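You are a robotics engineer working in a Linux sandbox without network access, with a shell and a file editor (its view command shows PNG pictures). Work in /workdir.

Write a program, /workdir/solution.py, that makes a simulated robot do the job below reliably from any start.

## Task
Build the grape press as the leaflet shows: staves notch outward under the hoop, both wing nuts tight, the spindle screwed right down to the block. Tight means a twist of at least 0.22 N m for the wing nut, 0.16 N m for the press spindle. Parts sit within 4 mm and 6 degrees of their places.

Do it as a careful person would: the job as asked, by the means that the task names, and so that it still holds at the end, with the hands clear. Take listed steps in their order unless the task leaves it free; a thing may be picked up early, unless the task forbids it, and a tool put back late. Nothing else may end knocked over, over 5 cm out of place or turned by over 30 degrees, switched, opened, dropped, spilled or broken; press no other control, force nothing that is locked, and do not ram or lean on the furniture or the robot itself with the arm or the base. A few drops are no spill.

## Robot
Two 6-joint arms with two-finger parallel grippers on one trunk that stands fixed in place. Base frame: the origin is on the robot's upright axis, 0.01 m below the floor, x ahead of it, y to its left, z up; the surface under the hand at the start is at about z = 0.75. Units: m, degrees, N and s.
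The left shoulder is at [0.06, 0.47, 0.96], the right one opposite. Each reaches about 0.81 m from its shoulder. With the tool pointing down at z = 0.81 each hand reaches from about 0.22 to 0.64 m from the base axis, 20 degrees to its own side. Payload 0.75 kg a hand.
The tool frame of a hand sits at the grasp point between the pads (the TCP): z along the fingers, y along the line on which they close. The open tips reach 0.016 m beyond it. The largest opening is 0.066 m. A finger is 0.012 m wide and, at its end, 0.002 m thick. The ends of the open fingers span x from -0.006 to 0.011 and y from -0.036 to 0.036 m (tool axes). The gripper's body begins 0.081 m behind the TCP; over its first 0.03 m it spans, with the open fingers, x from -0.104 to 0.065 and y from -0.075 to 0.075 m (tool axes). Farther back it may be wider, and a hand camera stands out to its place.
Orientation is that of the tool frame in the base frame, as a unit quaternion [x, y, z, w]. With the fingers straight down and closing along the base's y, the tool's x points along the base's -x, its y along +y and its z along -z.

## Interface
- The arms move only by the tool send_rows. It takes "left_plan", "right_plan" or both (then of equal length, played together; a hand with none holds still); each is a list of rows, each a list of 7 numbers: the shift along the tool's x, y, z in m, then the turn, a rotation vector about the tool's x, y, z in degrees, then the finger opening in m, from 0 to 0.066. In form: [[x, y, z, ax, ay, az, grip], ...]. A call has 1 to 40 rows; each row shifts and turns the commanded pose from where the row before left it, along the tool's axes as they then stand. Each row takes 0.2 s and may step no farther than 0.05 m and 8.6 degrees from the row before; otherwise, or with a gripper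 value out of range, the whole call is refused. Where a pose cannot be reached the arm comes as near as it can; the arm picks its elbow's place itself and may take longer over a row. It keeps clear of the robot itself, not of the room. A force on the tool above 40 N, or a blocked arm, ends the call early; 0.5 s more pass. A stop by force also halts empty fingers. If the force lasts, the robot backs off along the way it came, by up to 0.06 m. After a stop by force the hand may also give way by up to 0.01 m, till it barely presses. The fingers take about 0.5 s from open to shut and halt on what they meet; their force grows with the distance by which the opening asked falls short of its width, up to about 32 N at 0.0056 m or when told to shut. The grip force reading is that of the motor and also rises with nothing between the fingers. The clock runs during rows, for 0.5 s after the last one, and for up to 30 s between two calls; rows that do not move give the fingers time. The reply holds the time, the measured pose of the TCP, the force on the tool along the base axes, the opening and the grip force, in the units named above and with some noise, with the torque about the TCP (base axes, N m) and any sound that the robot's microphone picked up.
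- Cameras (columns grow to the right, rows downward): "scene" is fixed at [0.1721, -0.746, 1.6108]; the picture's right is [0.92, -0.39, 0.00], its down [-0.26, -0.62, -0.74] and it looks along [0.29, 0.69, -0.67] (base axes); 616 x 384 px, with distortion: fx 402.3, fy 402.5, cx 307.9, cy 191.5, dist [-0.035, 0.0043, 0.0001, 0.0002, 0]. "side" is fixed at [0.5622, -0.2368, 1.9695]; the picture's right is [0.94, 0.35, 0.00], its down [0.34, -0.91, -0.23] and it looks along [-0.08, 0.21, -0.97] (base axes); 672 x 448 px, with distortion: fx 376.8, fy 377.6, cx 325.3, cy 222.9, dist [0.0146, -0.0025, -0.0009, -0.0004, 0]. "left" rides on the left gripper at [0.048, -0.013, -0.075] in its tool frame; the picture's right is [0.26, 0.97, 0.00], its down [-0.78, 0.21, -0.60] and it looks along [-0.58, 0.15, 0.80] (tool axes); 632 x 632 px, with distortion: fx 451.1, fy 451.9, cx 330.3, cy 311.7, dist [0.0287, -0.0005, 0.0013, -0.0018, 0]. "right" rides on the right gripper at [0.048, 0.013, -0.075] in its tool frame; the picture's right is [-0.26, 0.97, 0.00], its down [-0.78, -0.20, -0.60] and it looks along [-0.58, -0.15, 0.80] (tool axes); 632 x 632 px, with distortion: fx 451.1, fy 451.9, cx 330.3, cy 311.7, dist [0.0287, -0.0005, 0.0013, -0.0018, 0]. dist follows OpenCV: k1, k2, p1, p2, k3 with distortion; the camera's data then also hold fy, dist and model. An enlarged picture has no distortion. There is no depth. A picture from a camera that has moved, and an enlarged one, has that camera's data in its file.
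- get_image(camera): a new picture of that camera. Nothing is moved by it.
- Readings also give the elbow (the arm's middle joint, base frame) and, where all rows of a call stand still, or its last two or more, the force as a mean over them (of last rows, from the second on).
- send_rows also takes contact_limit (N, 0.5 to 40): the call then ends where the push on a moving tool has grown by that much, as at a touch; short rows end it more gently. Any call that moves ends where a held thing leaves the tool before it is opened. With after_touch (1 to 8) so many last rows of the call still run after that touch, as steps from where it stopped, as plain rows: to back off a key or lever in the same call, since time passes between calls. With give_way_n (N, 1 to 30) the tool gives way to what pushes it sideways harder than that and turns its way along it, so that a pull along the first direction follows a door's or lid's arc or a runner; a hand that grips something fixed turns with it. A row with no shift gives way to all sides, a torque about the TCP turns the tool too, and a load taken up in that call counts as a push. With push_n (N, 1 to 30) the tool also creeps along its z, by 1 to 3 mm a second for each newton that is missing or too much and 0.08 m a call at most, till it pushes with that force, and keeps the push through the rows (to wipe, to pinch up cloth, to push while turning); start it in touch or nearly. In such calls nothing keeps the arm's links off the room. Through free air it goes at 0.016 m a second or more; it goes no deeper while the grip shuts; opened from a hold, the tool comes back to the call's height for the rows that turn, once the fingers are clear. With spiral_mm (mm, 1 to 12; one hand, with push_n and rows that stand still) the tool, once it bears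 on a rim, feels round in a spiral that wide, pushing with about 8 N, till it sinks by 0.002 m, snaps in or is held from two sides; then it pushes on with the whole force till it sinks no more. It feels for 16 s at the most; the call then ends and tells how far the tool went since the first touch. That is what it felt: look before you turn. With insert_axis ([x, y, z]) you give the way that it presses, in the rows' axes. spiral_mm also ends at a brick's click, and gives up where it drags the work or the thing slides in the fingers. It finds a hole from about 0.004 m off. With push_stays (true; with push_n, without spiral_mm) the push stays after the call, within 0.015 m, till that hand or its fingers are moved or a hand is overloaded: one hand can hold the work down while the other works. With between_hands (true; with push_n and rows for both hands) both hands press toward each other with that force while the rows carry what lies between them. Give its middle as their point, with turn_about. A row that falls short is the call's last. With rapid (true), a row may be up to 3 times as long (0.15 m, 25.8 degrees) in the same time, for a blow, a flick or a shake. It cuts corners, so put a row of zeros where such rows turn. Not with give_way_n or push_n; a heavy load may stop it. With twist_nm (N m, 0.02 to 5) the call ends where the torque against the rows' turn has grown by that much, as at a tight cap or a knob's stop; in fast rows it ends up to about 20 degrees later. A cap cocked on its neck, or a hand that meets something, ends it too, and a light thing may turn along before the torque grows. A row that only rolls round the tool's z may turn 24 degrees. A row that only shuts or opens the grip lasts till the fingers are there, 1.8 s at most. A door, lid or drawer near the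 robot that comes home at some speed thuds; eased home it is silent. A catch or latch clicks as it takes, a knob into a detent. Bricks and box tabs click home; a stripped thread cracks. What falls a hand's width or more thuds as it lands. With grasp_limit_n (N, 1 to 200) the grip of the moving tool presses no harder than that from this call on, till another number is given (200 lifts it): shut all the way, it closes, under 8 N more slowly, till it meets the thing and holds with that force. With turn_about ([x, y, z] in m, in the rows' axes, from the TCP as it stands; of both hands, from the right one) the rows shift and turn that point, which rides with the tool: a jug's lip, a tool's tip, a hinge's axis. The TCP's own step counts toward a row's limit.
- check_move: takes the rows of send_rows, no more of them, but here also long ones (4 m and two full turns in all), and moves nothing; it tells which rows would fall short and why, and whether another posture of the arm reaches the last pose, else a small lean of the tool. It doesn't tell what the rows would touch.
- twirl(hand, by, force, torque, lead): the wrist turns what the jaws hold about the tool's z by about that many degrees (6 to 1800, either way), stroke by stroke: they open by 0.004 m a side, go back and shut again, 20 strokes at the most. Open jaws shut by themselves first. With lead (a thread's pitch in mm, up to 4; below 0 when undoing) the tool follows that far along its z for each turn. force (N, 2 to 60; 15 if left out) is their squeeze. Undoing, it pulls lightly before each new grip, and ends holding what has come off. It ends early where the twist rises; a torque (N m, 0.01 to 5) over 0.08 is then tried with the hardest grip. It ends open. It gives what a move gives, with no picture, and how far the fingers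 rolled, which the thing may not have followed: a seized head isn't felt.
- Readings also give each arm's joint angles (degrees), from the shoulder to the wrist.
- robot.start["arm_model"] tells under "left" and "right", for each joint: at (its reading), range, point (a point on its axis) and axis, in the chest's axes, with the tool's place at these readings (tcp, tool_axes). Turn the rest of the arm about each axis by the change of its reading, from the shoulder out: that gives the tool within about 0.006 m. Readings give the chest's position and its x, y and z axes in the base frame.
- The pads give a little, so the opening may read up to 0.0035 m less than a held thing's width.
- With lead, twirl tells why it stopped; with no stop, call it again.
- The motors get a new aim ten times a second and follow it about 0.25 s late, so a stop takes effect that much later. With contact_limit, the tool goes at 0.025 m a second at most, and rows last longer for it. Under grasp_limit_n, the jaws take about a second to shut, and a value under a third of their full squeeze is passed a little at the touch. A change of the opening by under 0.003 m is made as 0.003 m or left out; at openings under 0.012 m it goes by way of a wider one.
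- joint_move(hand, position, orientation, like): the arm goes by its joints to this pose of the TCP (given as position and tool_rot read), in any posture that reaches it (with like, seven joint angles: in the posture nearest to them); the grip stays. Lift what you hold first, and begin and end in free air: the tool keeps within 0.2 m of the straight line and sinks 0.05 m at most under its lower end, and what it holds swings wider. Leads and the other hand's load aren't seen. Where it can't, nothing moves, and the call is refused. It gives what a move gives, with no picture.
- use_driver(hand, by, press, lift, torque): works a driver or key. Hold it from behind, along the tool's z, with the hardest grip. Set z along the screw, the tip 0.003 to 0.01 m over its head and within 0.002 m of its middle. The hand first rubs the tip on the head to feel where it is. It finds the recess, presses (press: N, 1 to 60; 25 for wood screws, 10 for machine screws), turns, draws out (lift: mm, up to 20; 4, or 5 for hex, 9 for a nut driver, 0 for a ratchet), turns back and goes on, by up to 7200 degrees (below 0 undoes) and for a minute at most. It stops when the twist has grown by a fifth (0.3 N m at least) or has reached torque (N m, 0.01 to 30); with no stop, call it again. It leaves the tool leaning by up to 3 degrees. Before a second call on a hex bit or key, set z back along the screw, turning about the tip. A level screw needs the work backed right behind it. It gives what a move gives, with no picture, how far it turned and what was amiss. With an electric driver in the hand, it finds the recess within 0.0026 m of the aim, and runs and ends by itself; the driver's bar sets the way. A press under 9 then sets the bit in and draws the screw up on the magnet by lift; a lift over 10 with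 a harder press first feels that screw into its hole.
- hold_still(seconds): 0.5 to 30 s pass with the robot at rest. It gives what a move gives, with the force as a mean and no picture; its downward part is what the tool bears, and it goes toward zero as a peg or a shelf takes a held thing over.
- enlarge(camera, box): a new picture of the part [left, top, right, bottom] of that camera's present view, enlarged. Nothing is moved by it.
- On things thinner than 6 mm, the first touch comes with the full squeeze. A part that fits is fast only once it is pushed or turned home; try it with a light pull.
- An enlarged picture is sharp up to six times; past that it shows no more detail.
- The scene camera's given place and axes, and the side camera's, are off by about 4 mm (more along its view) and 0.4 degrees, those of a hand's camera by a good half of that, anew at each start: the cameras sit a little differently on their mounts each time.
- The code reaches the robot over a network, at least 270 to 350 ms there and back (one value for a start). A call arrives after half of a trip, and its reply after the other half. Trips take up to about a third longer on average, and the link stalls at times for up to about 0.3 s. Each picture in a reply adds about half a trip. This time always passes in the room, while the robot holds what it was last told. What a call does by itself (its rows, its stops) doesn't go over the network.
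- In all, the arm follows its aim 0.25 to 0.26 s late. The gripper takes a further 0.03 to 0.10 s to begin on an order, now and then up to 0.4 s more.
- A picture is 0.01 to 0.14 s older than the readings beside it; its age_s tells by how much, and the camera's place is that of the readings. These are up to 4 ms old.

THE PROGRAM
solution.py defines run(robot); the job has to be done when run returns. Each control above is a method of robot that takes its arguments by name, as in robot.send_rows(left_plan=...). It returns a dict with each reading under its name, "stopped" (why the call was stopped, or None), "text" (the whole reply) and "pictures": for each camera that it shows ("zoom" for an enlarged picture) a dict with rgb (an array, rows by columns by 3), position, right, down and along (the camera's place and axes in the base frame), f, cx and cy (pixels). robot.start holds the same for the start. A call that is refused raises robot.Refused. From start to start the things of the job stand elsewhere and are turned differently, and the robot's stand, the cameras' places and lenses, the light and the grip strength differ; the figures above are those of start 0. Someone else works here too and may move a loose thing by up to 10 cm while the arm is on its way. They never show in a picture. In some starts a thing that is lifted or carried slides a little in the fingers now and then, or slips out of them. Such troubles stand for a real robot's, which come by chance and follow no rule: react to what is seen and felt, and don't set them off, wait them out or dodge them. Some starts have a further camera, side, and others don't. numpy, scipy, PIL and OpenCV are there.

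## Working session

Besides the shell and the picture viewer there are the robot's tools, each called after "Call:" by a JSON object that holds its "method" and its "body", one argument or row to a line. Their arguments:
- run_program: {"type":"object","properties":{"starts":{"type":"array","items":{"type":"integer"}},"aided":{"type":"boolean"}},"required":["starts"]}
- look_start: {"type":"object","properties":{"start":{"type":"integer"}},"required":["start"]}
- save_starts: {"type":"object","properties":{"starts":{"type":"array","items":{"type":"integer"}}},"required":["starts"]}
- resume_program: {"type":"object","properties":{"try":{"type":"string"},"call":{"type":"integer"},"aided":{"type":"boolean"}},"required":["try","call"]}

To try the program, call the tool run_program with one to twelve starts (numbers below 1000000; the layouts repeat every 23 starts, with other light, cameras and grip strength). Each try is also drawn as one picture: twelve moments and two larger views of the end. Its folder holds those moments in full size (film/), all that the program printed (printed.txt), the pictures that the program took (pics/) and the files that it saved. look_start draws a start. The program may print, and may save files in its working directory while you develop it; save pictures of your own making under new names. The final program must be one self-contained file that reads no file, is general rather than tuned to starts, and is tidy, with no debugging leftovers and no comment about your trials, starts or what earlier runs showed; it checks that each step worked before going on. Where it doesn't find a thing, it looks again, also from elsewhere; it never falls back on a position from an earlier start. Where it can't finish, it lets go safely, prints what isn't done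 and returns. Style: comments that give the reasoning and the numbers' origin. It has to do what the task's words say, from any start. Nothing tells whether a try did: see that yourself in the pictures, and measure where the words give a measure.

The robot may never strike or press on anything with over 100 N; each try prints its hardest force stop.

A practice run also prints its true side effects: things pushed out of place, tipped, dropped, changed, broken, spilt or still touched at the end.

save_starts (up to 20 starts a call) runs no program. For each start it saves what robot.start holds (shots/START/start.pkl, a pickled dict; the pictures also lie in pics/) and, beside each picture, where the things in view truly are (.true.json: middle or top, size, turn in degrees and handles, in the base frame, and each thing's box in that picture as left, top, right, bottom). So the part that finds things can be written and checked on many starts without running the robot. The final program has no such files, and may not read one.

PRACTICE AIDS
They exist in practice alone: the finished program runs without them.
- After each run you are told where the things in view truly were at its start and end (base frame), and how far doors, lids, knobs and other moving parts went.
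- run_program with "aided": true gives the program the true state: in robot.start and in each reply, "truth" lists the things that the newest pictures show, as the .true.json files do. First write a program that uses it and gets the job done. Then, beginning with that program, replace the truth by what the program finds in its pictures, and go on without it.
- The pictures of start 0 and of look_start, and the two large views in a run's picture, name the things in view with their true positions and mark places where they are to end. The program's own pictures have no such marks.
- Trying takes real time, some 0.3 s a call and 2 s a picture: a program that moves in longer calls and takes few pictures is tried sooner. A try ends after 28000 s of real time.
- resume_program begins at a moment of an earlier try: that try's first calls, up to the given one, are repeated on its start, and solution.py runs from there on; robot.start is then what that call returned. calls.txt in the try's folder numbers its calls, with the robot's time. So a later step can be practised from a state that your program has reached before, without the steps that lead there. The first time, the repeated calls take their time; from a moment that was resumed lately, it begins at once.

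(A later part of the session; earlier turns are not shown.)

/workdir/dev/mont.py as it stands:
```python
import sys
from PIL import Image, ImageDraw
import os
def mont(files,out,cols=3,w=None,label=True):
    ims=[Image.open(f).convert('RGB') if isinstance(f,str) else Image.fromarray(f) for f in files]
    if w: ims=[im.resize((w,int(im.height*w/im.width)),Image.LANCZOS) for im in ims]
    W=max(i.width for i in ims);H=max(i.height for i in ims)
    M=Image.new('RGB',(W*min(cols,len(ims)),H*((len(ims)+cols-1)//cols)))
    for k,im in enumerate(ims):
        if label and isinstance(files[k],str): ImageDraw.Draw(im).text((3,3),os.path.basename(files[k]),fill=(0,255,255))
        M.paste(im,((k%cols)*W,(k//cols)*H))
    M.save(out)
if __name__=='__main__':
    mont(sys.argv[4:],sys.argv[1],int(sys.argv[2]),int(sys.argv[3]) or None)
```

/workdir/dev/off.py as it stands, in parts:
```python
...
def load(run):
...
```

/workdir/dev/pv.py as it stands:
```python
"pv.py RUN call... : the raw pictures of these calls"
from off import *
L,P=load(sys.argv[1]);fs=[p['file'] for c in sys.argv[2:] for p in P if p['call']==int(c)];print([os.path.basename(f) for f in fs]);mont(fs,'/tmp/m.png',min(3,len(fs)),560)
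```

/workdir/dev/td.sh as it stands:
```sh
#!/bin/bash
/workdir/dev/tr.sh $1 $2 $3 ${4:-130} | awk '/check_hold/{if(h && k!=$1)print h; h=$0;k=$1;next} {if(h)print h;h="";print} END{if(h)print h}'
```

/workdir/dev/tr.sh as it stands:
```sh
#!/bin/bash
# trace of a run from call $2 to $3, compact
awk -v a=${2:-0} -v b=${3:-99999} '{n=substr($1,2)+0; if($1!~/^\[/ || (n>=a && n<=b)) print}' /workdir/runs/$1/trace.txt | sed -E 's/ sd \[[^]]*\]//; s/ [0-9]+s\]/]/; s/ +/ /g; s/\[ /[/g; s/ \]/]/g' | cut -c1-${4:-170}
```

```bash
cd /workdir; for r in $(ls runs | tail -n 32); do f=runs/$r/trace.txt; [ -f $f ] && awk -v r=$r '/TAKE/{n++} /LOST/{s=s" | "n":"$4" "$5" "$NF} END{print r, "takes",n, s}' $f; done; df -h /workdir | tail -1; du -sh runs
```

```text
013_start13 takes  
014_start0 takes  
015_start13 takes  
016_start13 takes  
017_start13 takes  
018_start13 takes  
019_start0 takes 4 
019_start13 takes 4 
019_start22 takes 4 
019_start9 takes 3 
020_start0 takes  
021_start0 takes  
022_start0 takes  
023_start22 takes 1 
024_start22 takes  
025_start11 takes  
025_start18 takes  
025_start2 takes  
025_start20 takes  
025_start3 takes  
025_start5 takes  
026_start0 takes 12  | 7:oak stave seat | 8:oak stave send | 9:oak stave send | 11:oak stave inspect | 12:oak stave check_place
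026_start1 takes 18  | 13:iron hoop check_place | 14:iron hoop inspect | 17:press beam send | 17:press spindle inspect | 18:press beam send
026_start3 takes 14  | 14:iron hoop inspect | 14:iron hoop inspect | 14:iron hoop inspect | 14:iron hoop inspect | 14:iron hoop inspect | 14:iron hoop inspect | 14:iron hoop inspect | 14:iron hoop inspect
026_start5 takes 13  | 13:wing nut send
028_start5 takes 3  | 1:wing nut 'check_place'] | 1:wing nut 'check_place'] | 1:wing nut 'check_place']
029_start0 takes 18  | 9:oak stave ['leave'] | 16:wing nut 'send'] | 17:wing nut 'send']
029_start2 takes 14 
029_start20 takes 14 
029_start3 takes 18  | 13:oak stave 'send']
029_start6 takes 20 
/dev/vda        252G  5.0G   77G   7% /
3.2G	runs
```

```bash
cd /workdir; dev/td.sh 029_start0 520 640 150 | head -90
```

```text
[532] find_askew sup 0.65 n 280 [0.6 -0.7 -0.6 -0.2 -0. 0.1]
[532] find_askew sup 0.66 n 325 [-0.3 -0.1 -0.8 -0.9 -0.4 0.6]
[532] STOCK 15 cpu 202
[532] FOUND oak stave [55.4 -0.9 35.4 0.2 0.1] ([0.559, 0.043, 0.833], -3.0, 0, [0.786, 0.881])
[532] CKPT oak stave real 1101 cpu 202
[536] inspected iron hoop [171.2 316.1 0.2 0.2 10.9]
[536] TAKE iron hoop left 7.8 [-73. 0. 7.] tilt 20 cost 0.4 goal 0 at [171.2 316.1 0.2 0.2 10.9] ([0.693, 0.353, 0.757], -82.0, 0, [0.75, 0.764])
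[538] settle True 1 [-0.6 0. -2.7 -0. 0.6 0.] q [15.6 41.6 80.3 -10.9 37.7 31.5]
[539] check_place sup 0.71 n 263 [1.1 -0.2 -0.6 -0.1 -0.1 -0.2]
[540] settle True 1 [-0.5 0.1 2.2 -0. -0.1 -0.1] q [15.5 43.9 81.2 -12. 33.7 32.6]
[541] check_place sup 0.68 n 215 [0.8 0.3 -0.6 0.1 -0.1 0.]
[542] settle True 1 [0.2 0.8 0.8 0.2 -0.5 -0.1] q [15.6 44.2 81.3 -12.9 33. 33.3]
[543] grip 0 gap 7.5
[545] check_hold sup 0.72 n 53 [-0.7 0.7 1.1 -0.5 -0.1 0.4]
[545] PUT iron hoop [0. 0. 117. 0. 0.] gap 7.5
[548] settle True 2 [0.3 -1.3 -0.6 0.6 -0.4 0.6] q [55.3 33.5 70.4 -17.2 61.3 59.4]
[551] check_hold sup 0.66 n 752 [-0.1 0.1 -1. -0.8 0.6 -0.3]
[553] settle True 2 [-0.6 -0.1 -0.3 -0.4 0.3 -0.2] q [54.7 31.9 73.1 -16.1 58.4 58.]
[555] settle True 2 [0.1 -0.5 -0.5 0.1 0. 0.1] q [54.9 33.1 73.6 -17. 57.3 59.1]
[556] lower [-0.1 -0.2 -4.7 0.5 0.3 0.1]
[557] lower [2.5 -1.8 4.6 -0.1 -0.7 -0.]
[560] check_hold sup 0.58 n 693 [0.3 -0.1 -0.6 -0.8 -0.6 0.3]
[560] misfit [2.8 5.8 1.5 0.]
[561] settle True 1 [0.5 -0.8 -0.9 0.4 -0.1 -0.1] q [54.5 33. 73.3 -16. 57.4 58.2]
[564] check_hold sup 0.66 n 748 [0.2 -0.1 0.6 0.2 0.6 -0.2]
[572] settle False 8 [-1.1 0.9 -2.8 0.4 0.1 0.2] q [54.8 32.8 74.5 -16.8 56.5 59.2]
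[573] lower [-0.4 0.1 -5.1 0.3 0.3 -0.2]
[574] lower [1.5 -2.4 3.6 -0.3 -0.4 -0.4]
[577] check_hold sup 0.58 n 688 [-0.1 0.3 -0.6 -0.6 -0.5 0.3]
[577] misfit [2.6 4.8 1. 0.5]
[578] settle True 1 [0.2 1.4 1.3 0.1 0.2 0.1] q [54.2 32.2 74.2 -15.4 56.8 58.]
[581] check_hold sup 0.66 n 760 [-0.2 -0.4 0.5 0.7 1.1 -0.1]
[586] settle True 5 [-0. -0.6 0. 0.3 0.1 -0.] q [54.9 32.7 74.3 -17.3 56.5 59.5]
[587] lower [-0.4 -0.1 -4.5 0.2 0.2 -0.]
[588] lower [1.9 -2.3 1.8 -0.3 -0.4 -0.2]
[591] check_hold sup 0.59 n 694 [0.1 0.7 0.3 -0.9 -0.9 -0.1]
[591] misfit [2.2 3.3 1.4 0.1]
[592] settle True 1 [-0.4 0.1 1.6 -0.1 -0.1 -0.] q [54.5 32.2 74.1 -15.9 56.7 58.5]
[595] check_hold sup 0.65 n 760 [-0.4 -0.4 0.3 0.2 0.4 -0.2]
[598] settle True 3 [-0.1 0.1 -0.6 0.3 0.2 0.2] q [54.6 32.8 74.1 -16.5 56.7 58.9]
[599] lower [-0.5 -0. -4.3 0.3 0.1 -0.]
[600] lower [0.8 -1.3 2.9 -0.2 -0.7 -0.4]
[603] check_hold sup 0.62 n 689 [0.6 1.1 0.1 -0.8 -0.7 0.5]
[603] misfit [0.6 3.7 1.6 0.6]
[605] settle True 2 [-0.4 -1.6 1.7 -0.6 -0.7 0.] q [54.4 31.9 74.8 -15.6 55.3 58.9]
[608] check_hold sup 0.68 n 761 [-0.5 -0.8 -0. 0.9 0.2 -0.3]
[613] settle True 5 [0.1 0.4 0.4 -0.2 -0.3 -0.3] q [54.5 32.4 74.7 -16.1 56.1 58.6]
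[614] lower [-0.8 0.9 -4.1 0.3 0.4 -0.1]
[615] lower [1.7 -2.4 4.7 -0.3 -0.7 -0.4]
[618] check_hold sup 0.58 n 692 [0.1 0.2 0. -0.5 -0.5 0.2]
[618] misfit [2.7 5.3 1.2 0.4]
[619] settle True 1 [-1.8 -0.1 -2.2 -0. -0. -0.1] q [54.3 32.4 74.3 -15.1 56.6 58.1]
[622] check_hold sup 0.64 n 756 [-0.1 -0.3 0.4 0.4 0.9 -0.4]
[624] settle True 2 [-0.3 -0.1 -0.1 0.3 -0. 0.2] q [54.7 33. 73.6 -16.6 57.1 59.]
[625] lower [-0.8 0.1 -4.7 0.5 0.2 0.1]
[626] lower [2. -1.9 3.9 -0.1 -0.6 -0.3]
[629] check_hold sup 0.59 n 694 [0.1 0.1 -0.9 -0.4 -1.4 0.2]
[629] misfit [2.4 6.6 2. 0.2]
[630] settle True 1 [0.4 1.8 -1.5 0.5 0.1 0.1] q [54. 33.1 73. -14.7 58. 57.3]
[633] check_hold sup 0.65 n 750 [-0.3 -0.5 0.4 0.7 0.6 -0.2]
[637] settle True 4 [-0.1 0.5 0.2 0.2 0.4 0.3] q [54.3 33.2 73. -15.4 58.3 58.]
[638] lower [-0.2 -0.8 -4.6 0.2 0.1 -0.3]
[639] lower [2.6 -2.9 3.6 -0. -1. -0.6]
```

```bash
cd /workdir; rm -f /tmp/m.png; dev/py pv.py 029_start0 558 559 560; dev/td.sh 029_start0 745 830 150 | head -60
```

```text
['606_left.png', '607_zoom.png', '608_zoom.png']
[746] check_hold sup 0.61 n 690 [-0.7 0.3 -0.5 -0.9 -1.1 -0.3]
[746] misfit [1.7 4.1 1.7 0.2]
[747] settle True 1 [-0.4 0.3 2. 0.1 -0.3 0.1] q [54.4 32.2 74.2 -15.5 56.7 57.9]
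[750] check_hold sup 0.66 n 749 [0.1 -0.3 0.2 0.7 0.2 0.1]
[750] put False 205
[750] PUT iron hoop [-188. 276.4 0. 0. 91.3] gap 7.5
[753] settle True 2 [1.2 -0.5 0.4 -0.3 0.4 0.4] q [47.7 25.8 114. -16.4 52.1 148.2]
[754] check_hold sup 0.60 n 50 [-0.3 0.2 1.3 0.3 -0.4 0.1]
[754] settle True 0 [1. -0.3 0. -0.2 0.3 0.5] q [47.7 25.8 114. -16.4 52.1 148.2]
[755] settle True 1 [0.3 0.4 0.1 0.1 -0. 0.2] q [48.1 27.5 114.5 -17.4 50.2 149.5]
[756] lower [-0.3 0.5 -1.2 0.1 -0.3 -0.2]
[757] check_hold sup 0.69 n 46 [-0.3 0.1 0.7 -0.1 -0.1 0.4]
[757] misfit [0.3 -1.3 0.4 0.4]
[757] put True 7
[759] grip 23.0 gap 23.5
[764] inspected iron hoop [-188.2 277.6 1. 0.3 91.2]
[764] TAKE iron hoop left 7.8 [73. 0. 7.] tilt 30 cost 0.2 goal 1 at [-188.2 277.6 1. 0.3 91.2] ([0.33, 0.331, 0.757], -2.0, 0, [0.75, 0.764])
[766] settle True 1 [-1.2 -0. 0.3 0.1 0.5 -0.2] q [-9.3 13.5 138.5 45.8 41.2 -138.1]
[767] check_place sup 0.80 n 349 [0.1 -0.6 -0.7 -0.1 -0. 0.]
[769] settle True 2 [1.4 0.2 0.6 0.4 -0.2 -0.1] q [-9.1 19.2 138.5 51.2 36.6 -145.]
[770] check_place sup 0.72 n 200 [0.3 -0.5 -0.7 -0. -0.2 -0.]
[771] settle True 1 [-0. 0.4 -0.3 0.2 0.2 -0.1] q [-9.2 19.7 138.5 51.4 36.7 -145.4]
[772] grip 0 gap 7.5
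[774] check_hold sup 0.78 n 61 [-1. -1.1 1.4 -0.1 -0. 0.5]
[774] PUT iron hoop [0. 0. 117. 0. 180.] gap 7.5
[778] settle True 2 [0.3 1.1 -1.8 0.5 0.1 0.4] q [58. 29.9 79.5 -28.3 52.7 69.5]
[781] check_hold sup 0.67 n 828 [0.5 0. -0.9 -0.1 0.3 0.1]
[782] settle True 1 [-0.9 0.7 -1.4 0.5 0.3 0.5] q [58.1 30. 79.5 -28.5 52.7 69.8]
[784] settle True 2 [0.5 0.2 -0.6 0.3 -0.3 0.3] q [58.1 30.7 80.9 -29.8 50.4 71.4]
[785] lower [1.4 -1.5 -4.4 -0.4 0.1 0.]
[786] lower [-2.3 0.6 2.3 -0.1 0.8 -0.5]
[789] check_hold sup 0.57 n 759 [0.2 -0.2 -0.4 -0.8 -0.4 0.5]
[789] misfit [2.1 3. 1.6 0.5]
[791] settle True 2 [1. -0. 1.1 -0.7 0.4 -0.6] q [57. 29.3 81.9 -27.2 48.7 69.]
[794] check_hold sup 0.65 n 829 [0.2 0.1 0.7 0.7 0.9 -0.4]
[797] settle True 3 [0.2 -0.2 0.1 -0.3 -0.3 0.1] q [58.1 30.1 81.9 -30.3 49.3 72.1]
[798] lower [0.4 -0.4 -4.8 -0.4 -0.2 -0.]
[799] lower [-3. 2.3 5.4 0.2 0.7 -0.6]
[802] check_hold sup 0.62 n 759 [-0.1 -0.3 -0.8 -0.8 -0.1 0.2]
[802] misfit [3.3 6.3 1. 0.3]
[804] settle True 2 [0. -0.6 1. -0.7 0.4 -0.3] q [57.4 29.2 82.4 -28.5 48.3 70.3]
[807] check_hold sup 0.64 n 840 [0.2 0.1 0.6 0.9 0.5 -0.2]
[811] settle True 4 [0.2 0.4 -0.3 -0.2 -0.1 -0.4] q [58. 29.8 82.5 -30.5 48.7 71.7]
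[812] lower [-1. 0.5 -4.8 -0.4 0.1 -0.]
[813] lower [-3.4 3.3 5.2 0.1 0.9 -0.5]
[816] check_hold sup 0.58 n 756 [-0.3 0. -0.8 -0.9 0.4 0.1]
[816] misfit [4.2 5.5 0.9 0.1]
[818] settle True 2 [-1.1 1. -0.7 0.7 0. 0.4] q [58.3 29.8 82.3 -30.9 49.3 72.4]
[821] check_hold sup 0.66 n 840 [-0.3 -0.1 0.3 0.5 0.9 -0.1]
[823] settle True 2 [-0.2 -0.5 -0.7 0. 0.2 -0.] q [58.4 29.9 83. -32.1 48.3 73.5]
[824] lower [-0.2 -1.1 -3.9 -0.4 -0.1 0.1]
[825] lower [-1.7 0.6 1. -0.3 0.5 -0.3]
[828] check_hold sup 0.63 n 761 [1. 0.1 -0.2 -0.2 -0.7 0.3]
[828] misfit [1.1 1.5 1.3 0.5]
[828] put True 54
[830] grip 23.0 gap 22.6
```

View /tmp/m.png

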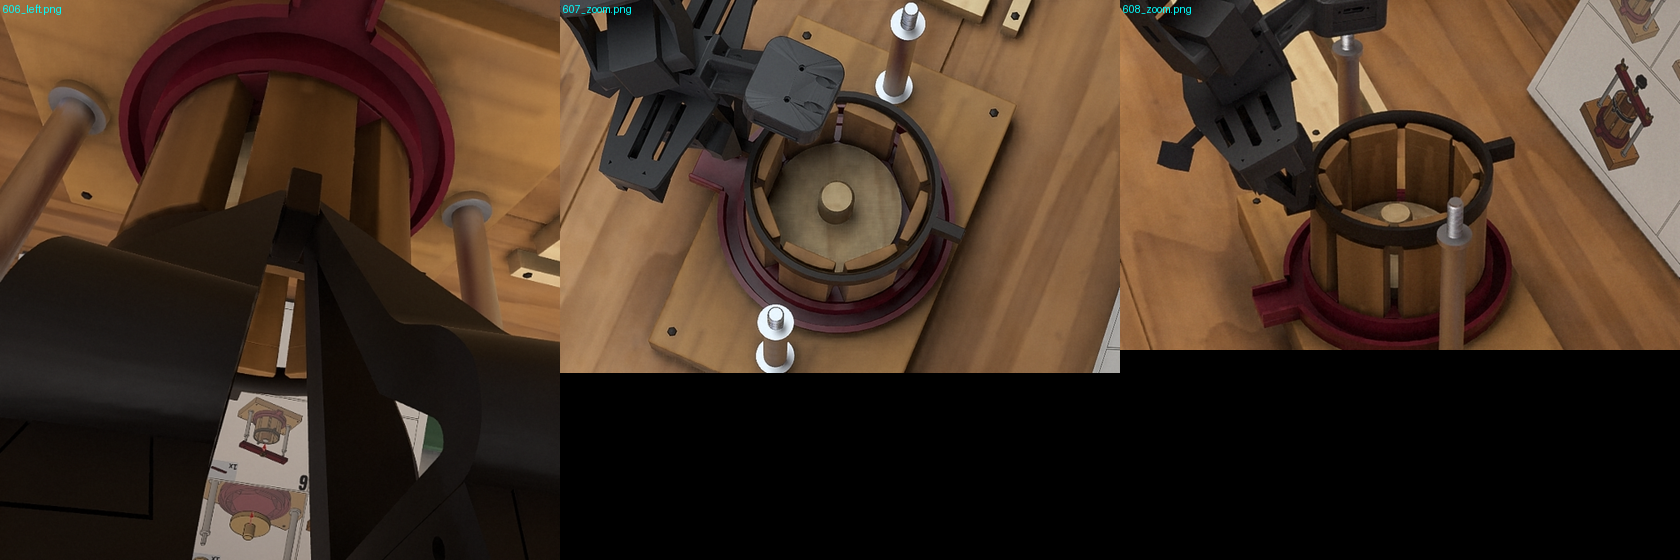

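```bash
cd /workdir; for r in 026_start1 026_start3 026_start5 029_start6; do echo == $r; awk '/TAKE iron/{p=1} /CKPT iron/{p=0} p' runs/$r/trace.txt | grep -E "TAKE|lower|misfit|LEFT|put " | tr -s ' ' | cut -c1-110 | head -16; done; grep LEFT runs/029_start0/trace.txt | tr -s ' ' | head -11
```

```text
== 026_start1
[560 928s] TAKE iron hoop left 4.1 [36.8 48. 7. ] tilt 30 cost 8.2 goal None at [179.9 319.9 1.1 0.3 59.2] ([0
[581 970s] TAKE iron hoop left 4.1 [42.7 42.7 7. ] tilt 50 cost 9.9 goal None at [243.3 301.3 0.4 0.3 60.3] ([
[618 1049s] lower [-15.4 3.9 22.8 3. 1.2 -3.8]
[619 1049s] misfit [15.9 22.6 3.4 3.9]
[637 1086s] lower [-16.4 3.5 24.2 2.6 1.6 -3.1]
[638 1086s] misfit [16.8 24.2 3.1 3.1]
[656 1124s] lower [-14.5 3.2 24.2 2.6 1.4 -3.1]
[657 1124s] misfit [15.5 19.9 3.7 0.9]
[675 1161s] lower [-14.7 3.4 23.7 2.3 1.8 -2.8]
[676 1161s] misfit [15.2 23.6 2.9 2.7]
[694 1200s] lower [-16.2 4.4 23.6 2.4 1.7 -3.1]
[695 1200s] misfit [16.8 23.5 2.9 3.1]
[713 1238s] lower [-16.4 3.5 24.2 2.3 1.9 -3. ]
[714 1238s] misfit [16.9 24.2 3. 2.9]
[732 1276s] lower [-15.6 3.5 24. 2.3 1.6 -3. ]
[733 1276s] misfit [16.1 24. 2.8 3. ]
== 026_start3
[545 935s] TAKE iron hoop left 4.1 [-42.7 42.7 7. ] tilt 40 cost 8.7 goal None at [207.5 318.4 1.2 0.4 80.9] (
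[564 979s] lower [-0.6 -0.7 0.2 -0.2 0.2 0. ]
[565 979s] misfit [ 0.5 -0.5 0.3 0.3]
[565 979s] put True 12
== 026_start5
[428 680s] TAKE iron hoop left 7.8 [73. 0. 7.] tilt 30 cost 0.2 goal 1 at [142.5 258.9 1.2 0.1 88.1] ([0.604, 
[446 710s] lower [-0.3 0.1 -4.9 -0.5 0. -0.2]
[447 713s] lower [-1.8 0.5 0.9 -0.1 0.4 -0.4]
[450 713s] misfit [2.1 0.5 0.8 0.7]
[450 713s] put True 12
[455 718s] misfit [2.7 0.3 0.1 0.9]
== 029_start6
[541 911s] TAKE iron hoop left 4.1 [-52.4 30.2 7. ] tilt 40 cost 9.0 goal None at [161.7 274.6 0.4 0.5 74.9] (
[560 947s] lower [-0.7 -0.1 -1.3 -0.1 -0.1 -0.4]
[561 947s] misfit [ 0.7 -1. 0.3 0.7]
[561 947s] put True 9
[568 956s] TAKE iron hoop left 7.8 [73. 0. 7.] tilt 30 cost 0.6 goal 1 at [-213. 184.3 0. 0.3 6.3] ([0.347, 0.
[592 998s] lower [ 0. 0.6 -4.6 -0.3 -0.1 -0.5]
[593 1001s] lower [-1.7 2.3 3.7 0. 0.9 -0.5]
[596 1001s] misfit [2.4 3.5 1.4 0.2]
[604 1013s] lower [-0. 0.6 -3.5 0. -0.2 -0.1]
[605 1016s] lower [-2. 1.4 5.5 0.2 0.6 -0.5]
[608 1016s] misfit [2. 5.6 0.6 0.4]
[622 1036s] lower [-0.2 -0.7 -4.7 -0.4 -0.1 0.1]
[623 1039s] lower [-2. 1.7 3. -0.1 0.7 -0.4]
[626 1039s] misfit [2.4 3.1 1.1 0.3]
[634 1051s] lower [-0.7 0.7 -4.9 -0.3 0. -0.2]
[635 1054s] lower [-2.8 2.2 4.8 0. 0.8 -0.6]
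[133 246s] LEFT [-1.5 0.3 54.2 0.1 -0.1]
[180 317s] LEFT [ 39.5 -39.6 36.2 0.7 -45.1]
[216 372s] LEFT [-39.4 39.2 36. 0.1 135.1]
[256 436s] LEFT [ 0.4 -54.7 35.7 0.4 -90.1]
[295 498s] LEFT [ -55.6 0.1 35.2 0.4 -179.7]
[335 559s] LEFT [ -38.9 -39. 35.2 0.2 -135.6]
[375 616s] LEFT [ 0.2 54.4 35.4 0.3 89.9]
[467 744s] LEFT [39.2 38.8 35.7 0.2 44.6]
[834 1259s] LEFT [ 2.2 -0.5 117.6 0.3 179.1]
[878 1333s] LEFT [-1.2 1. 66.5 0.3 45.7]
[918 1397s] LEFT [ 0.7 0.8 165.2 0.1 -0.1]
```

```bash
cd /workdir; cat > /tmp/a.py <<'E'
from off import *
L,P=load('029_start0')
for n,k,q,i in L:
    if i in (553,554,555,556,557,561,572,573,574,784,785,786,824,825,829,830) : print(i,q['left_joint angles'],q['left_position'],q['left_contact_force'],q['left_torque'],len(k['left_plan']),np.sum(k['left_plan'],0)[:6]*[1000,1000,1000,1,1,1])
E
dev/py /tmp/a.py
```

```text
553 [54.7, 31.9, 0.0, 73.1, -16.1, 58.4, 58.0] [0.4209, 0.0425, 0.9205] [11.4, -17.2, -2.6] [0.34, 0.27, 0.11] 2 [ 2.5  -0.8   2.6   0.14  0.45  0.35]
554 [54.8, 32.8, 0.0, 73.6, -16.7, 57.3, 58.7] [0.4217, 0.0415, 0.9101] [1.6, -0.8, 3.3] [0.21, 0.4, 0.09] 4 [14.2   3.   29.7  -1.94  1.16  0.62]
555 [54.9, 33.1, 0.0, 73.6, -17.0, 57.3, 59.1] [0.4214, 0.0414, 0.9078] [0.9, 2.3, 1.0] [-0.12, 0.24, -0.01] 2 [ 0.4   0.5   0.2  -0.37  0.16 -0.1 ]
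556 [54.9, 33.8, 0.0, 73.7, -17.1, 57.0, 59.3] [0.4212, 0.0415, 0.9009] [-9.4, 13.9, -1.4] [-0.35, -0.07, -0.08] 6 [ 2.8   2.5   8.   -0.17  0.2   0.04]
557 [55.0, 33.9, 0.0, 74.7, -18.0, 54.9, 60.2] [0.4233, 0.0401, 0.8959] [1.7, -3.3, 8.4] [0.28, 0.22, 0.12] 10 [ 4.5   1.3  11.2   0.06 -0.04 -0.08]
561 [54.5, 33.0, 0.0, 73.3, -16.0, 57.4, 58.2] [0.4225, 0.0416, 0.9101] [1.4, -2.6, -10.1] [-0.17, -0.02, -0.1] 4 [-22.    -5.9  -44.5    2.95  -1.36  -1.2 ]
572 [54.8, 32.8, 0.0, 74.5, -16.8, 56.5, 59.2] [0.4207, 0.043, 0.9058] [0.2, 1.5, -0.1] [-0.05, 0.0, -0.07] 2 [ 0.1   0.4   0.1  -0.11  0.04  0.05]
573 [54.6, 33.2, 0.0, 74.7, -16.5, 55.8, 58.7] [0.4215, 0.0427, 0.9009] [2.0, -0.6, 5.1] [0.03, 0.25, 0.02] 6 [ 4.1   1.5  10.2  -0.16  0.5   0.3 ]
574 [54.6, 33.5, 0.0, 75.4, -17.1, 53.9, 59.3] [0.4229, 0.0406, 0.8957] [1.6, -2.4, 7.6] [0.38, 0.11, 0.1] 10 [ 5.2   0.3  11.    0.07 -0.11  0.08]
784 [58.1, 30.7, 0.0, 80.9, -29.8, 50.4, 71.4] [0.4171, 0.0416, 0.9061] [2.8, -3.7, 0.9] [-0.21, 0.17, -0.08] 2 [-1.4  -1.4  -4.2  -0.1  -0.41 -0.09]
785 [58.1, 30.8, 0.0, 82.1, -30.1, 49.4, 71.8] [0.4153, 0.0432, 0.8995] [-5.6, 9.5, 2.6] [-0.32, -0.13, -0.19] 6 [ 6.4   3.7  10.2  -0.21  0.82  0.31]
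786 [57.9, 31.5, 0.0, 82.6, -31.2, 47.5, 72.6] [0.4184, 0.0417, 0.8922] [-1.2, -1.1, 7.7] [0.48, 0.09, 0.15] 10 [ 6.2   0.9  10.4   0.05 -0.05 -0.05]
824 [58.4, 30.4, 0.0, 83.4, -32.8, 47.8, 74.3] [0.4164, 0.0434, 0.8994] [2.6, -3.6, 5.6] [0.33, 0.22, 0.2] 6 [ 5.2   1.1   7.2  -0.07  0.18  0.29]
825 [58.5, 31.2, 0.0, 84.2, -34.1, 46.1, 75.5] [0.4172, 0.042, 0.8905] [-5.1, 10.4, 5.2] [-0.2, -0.21, -0.21] 11 [ 7.6  -0.    9.8   0.11  0.03  0.01]
829 [58.5, 31.2, 0.0, 84.2, -34.1, 46.1, 75.6] [0.4171, 0.042, 0.8901] [2.6, -3.1, 5.2] [0.28, 0.24, 0.22] 2 [-6.   -1.7  -5.4   0.52 -0.94  0.13]
830 [58.5, 31.2, 0.0, 84.3, -34.1, 45.9, 75.5] [0.4168, 0.0419, 0.8896] [2.4, -3.5, 3.1] [0.2, 0.07, 0.19] 2 [0. 0. 0. 0. 0. 0.]
```

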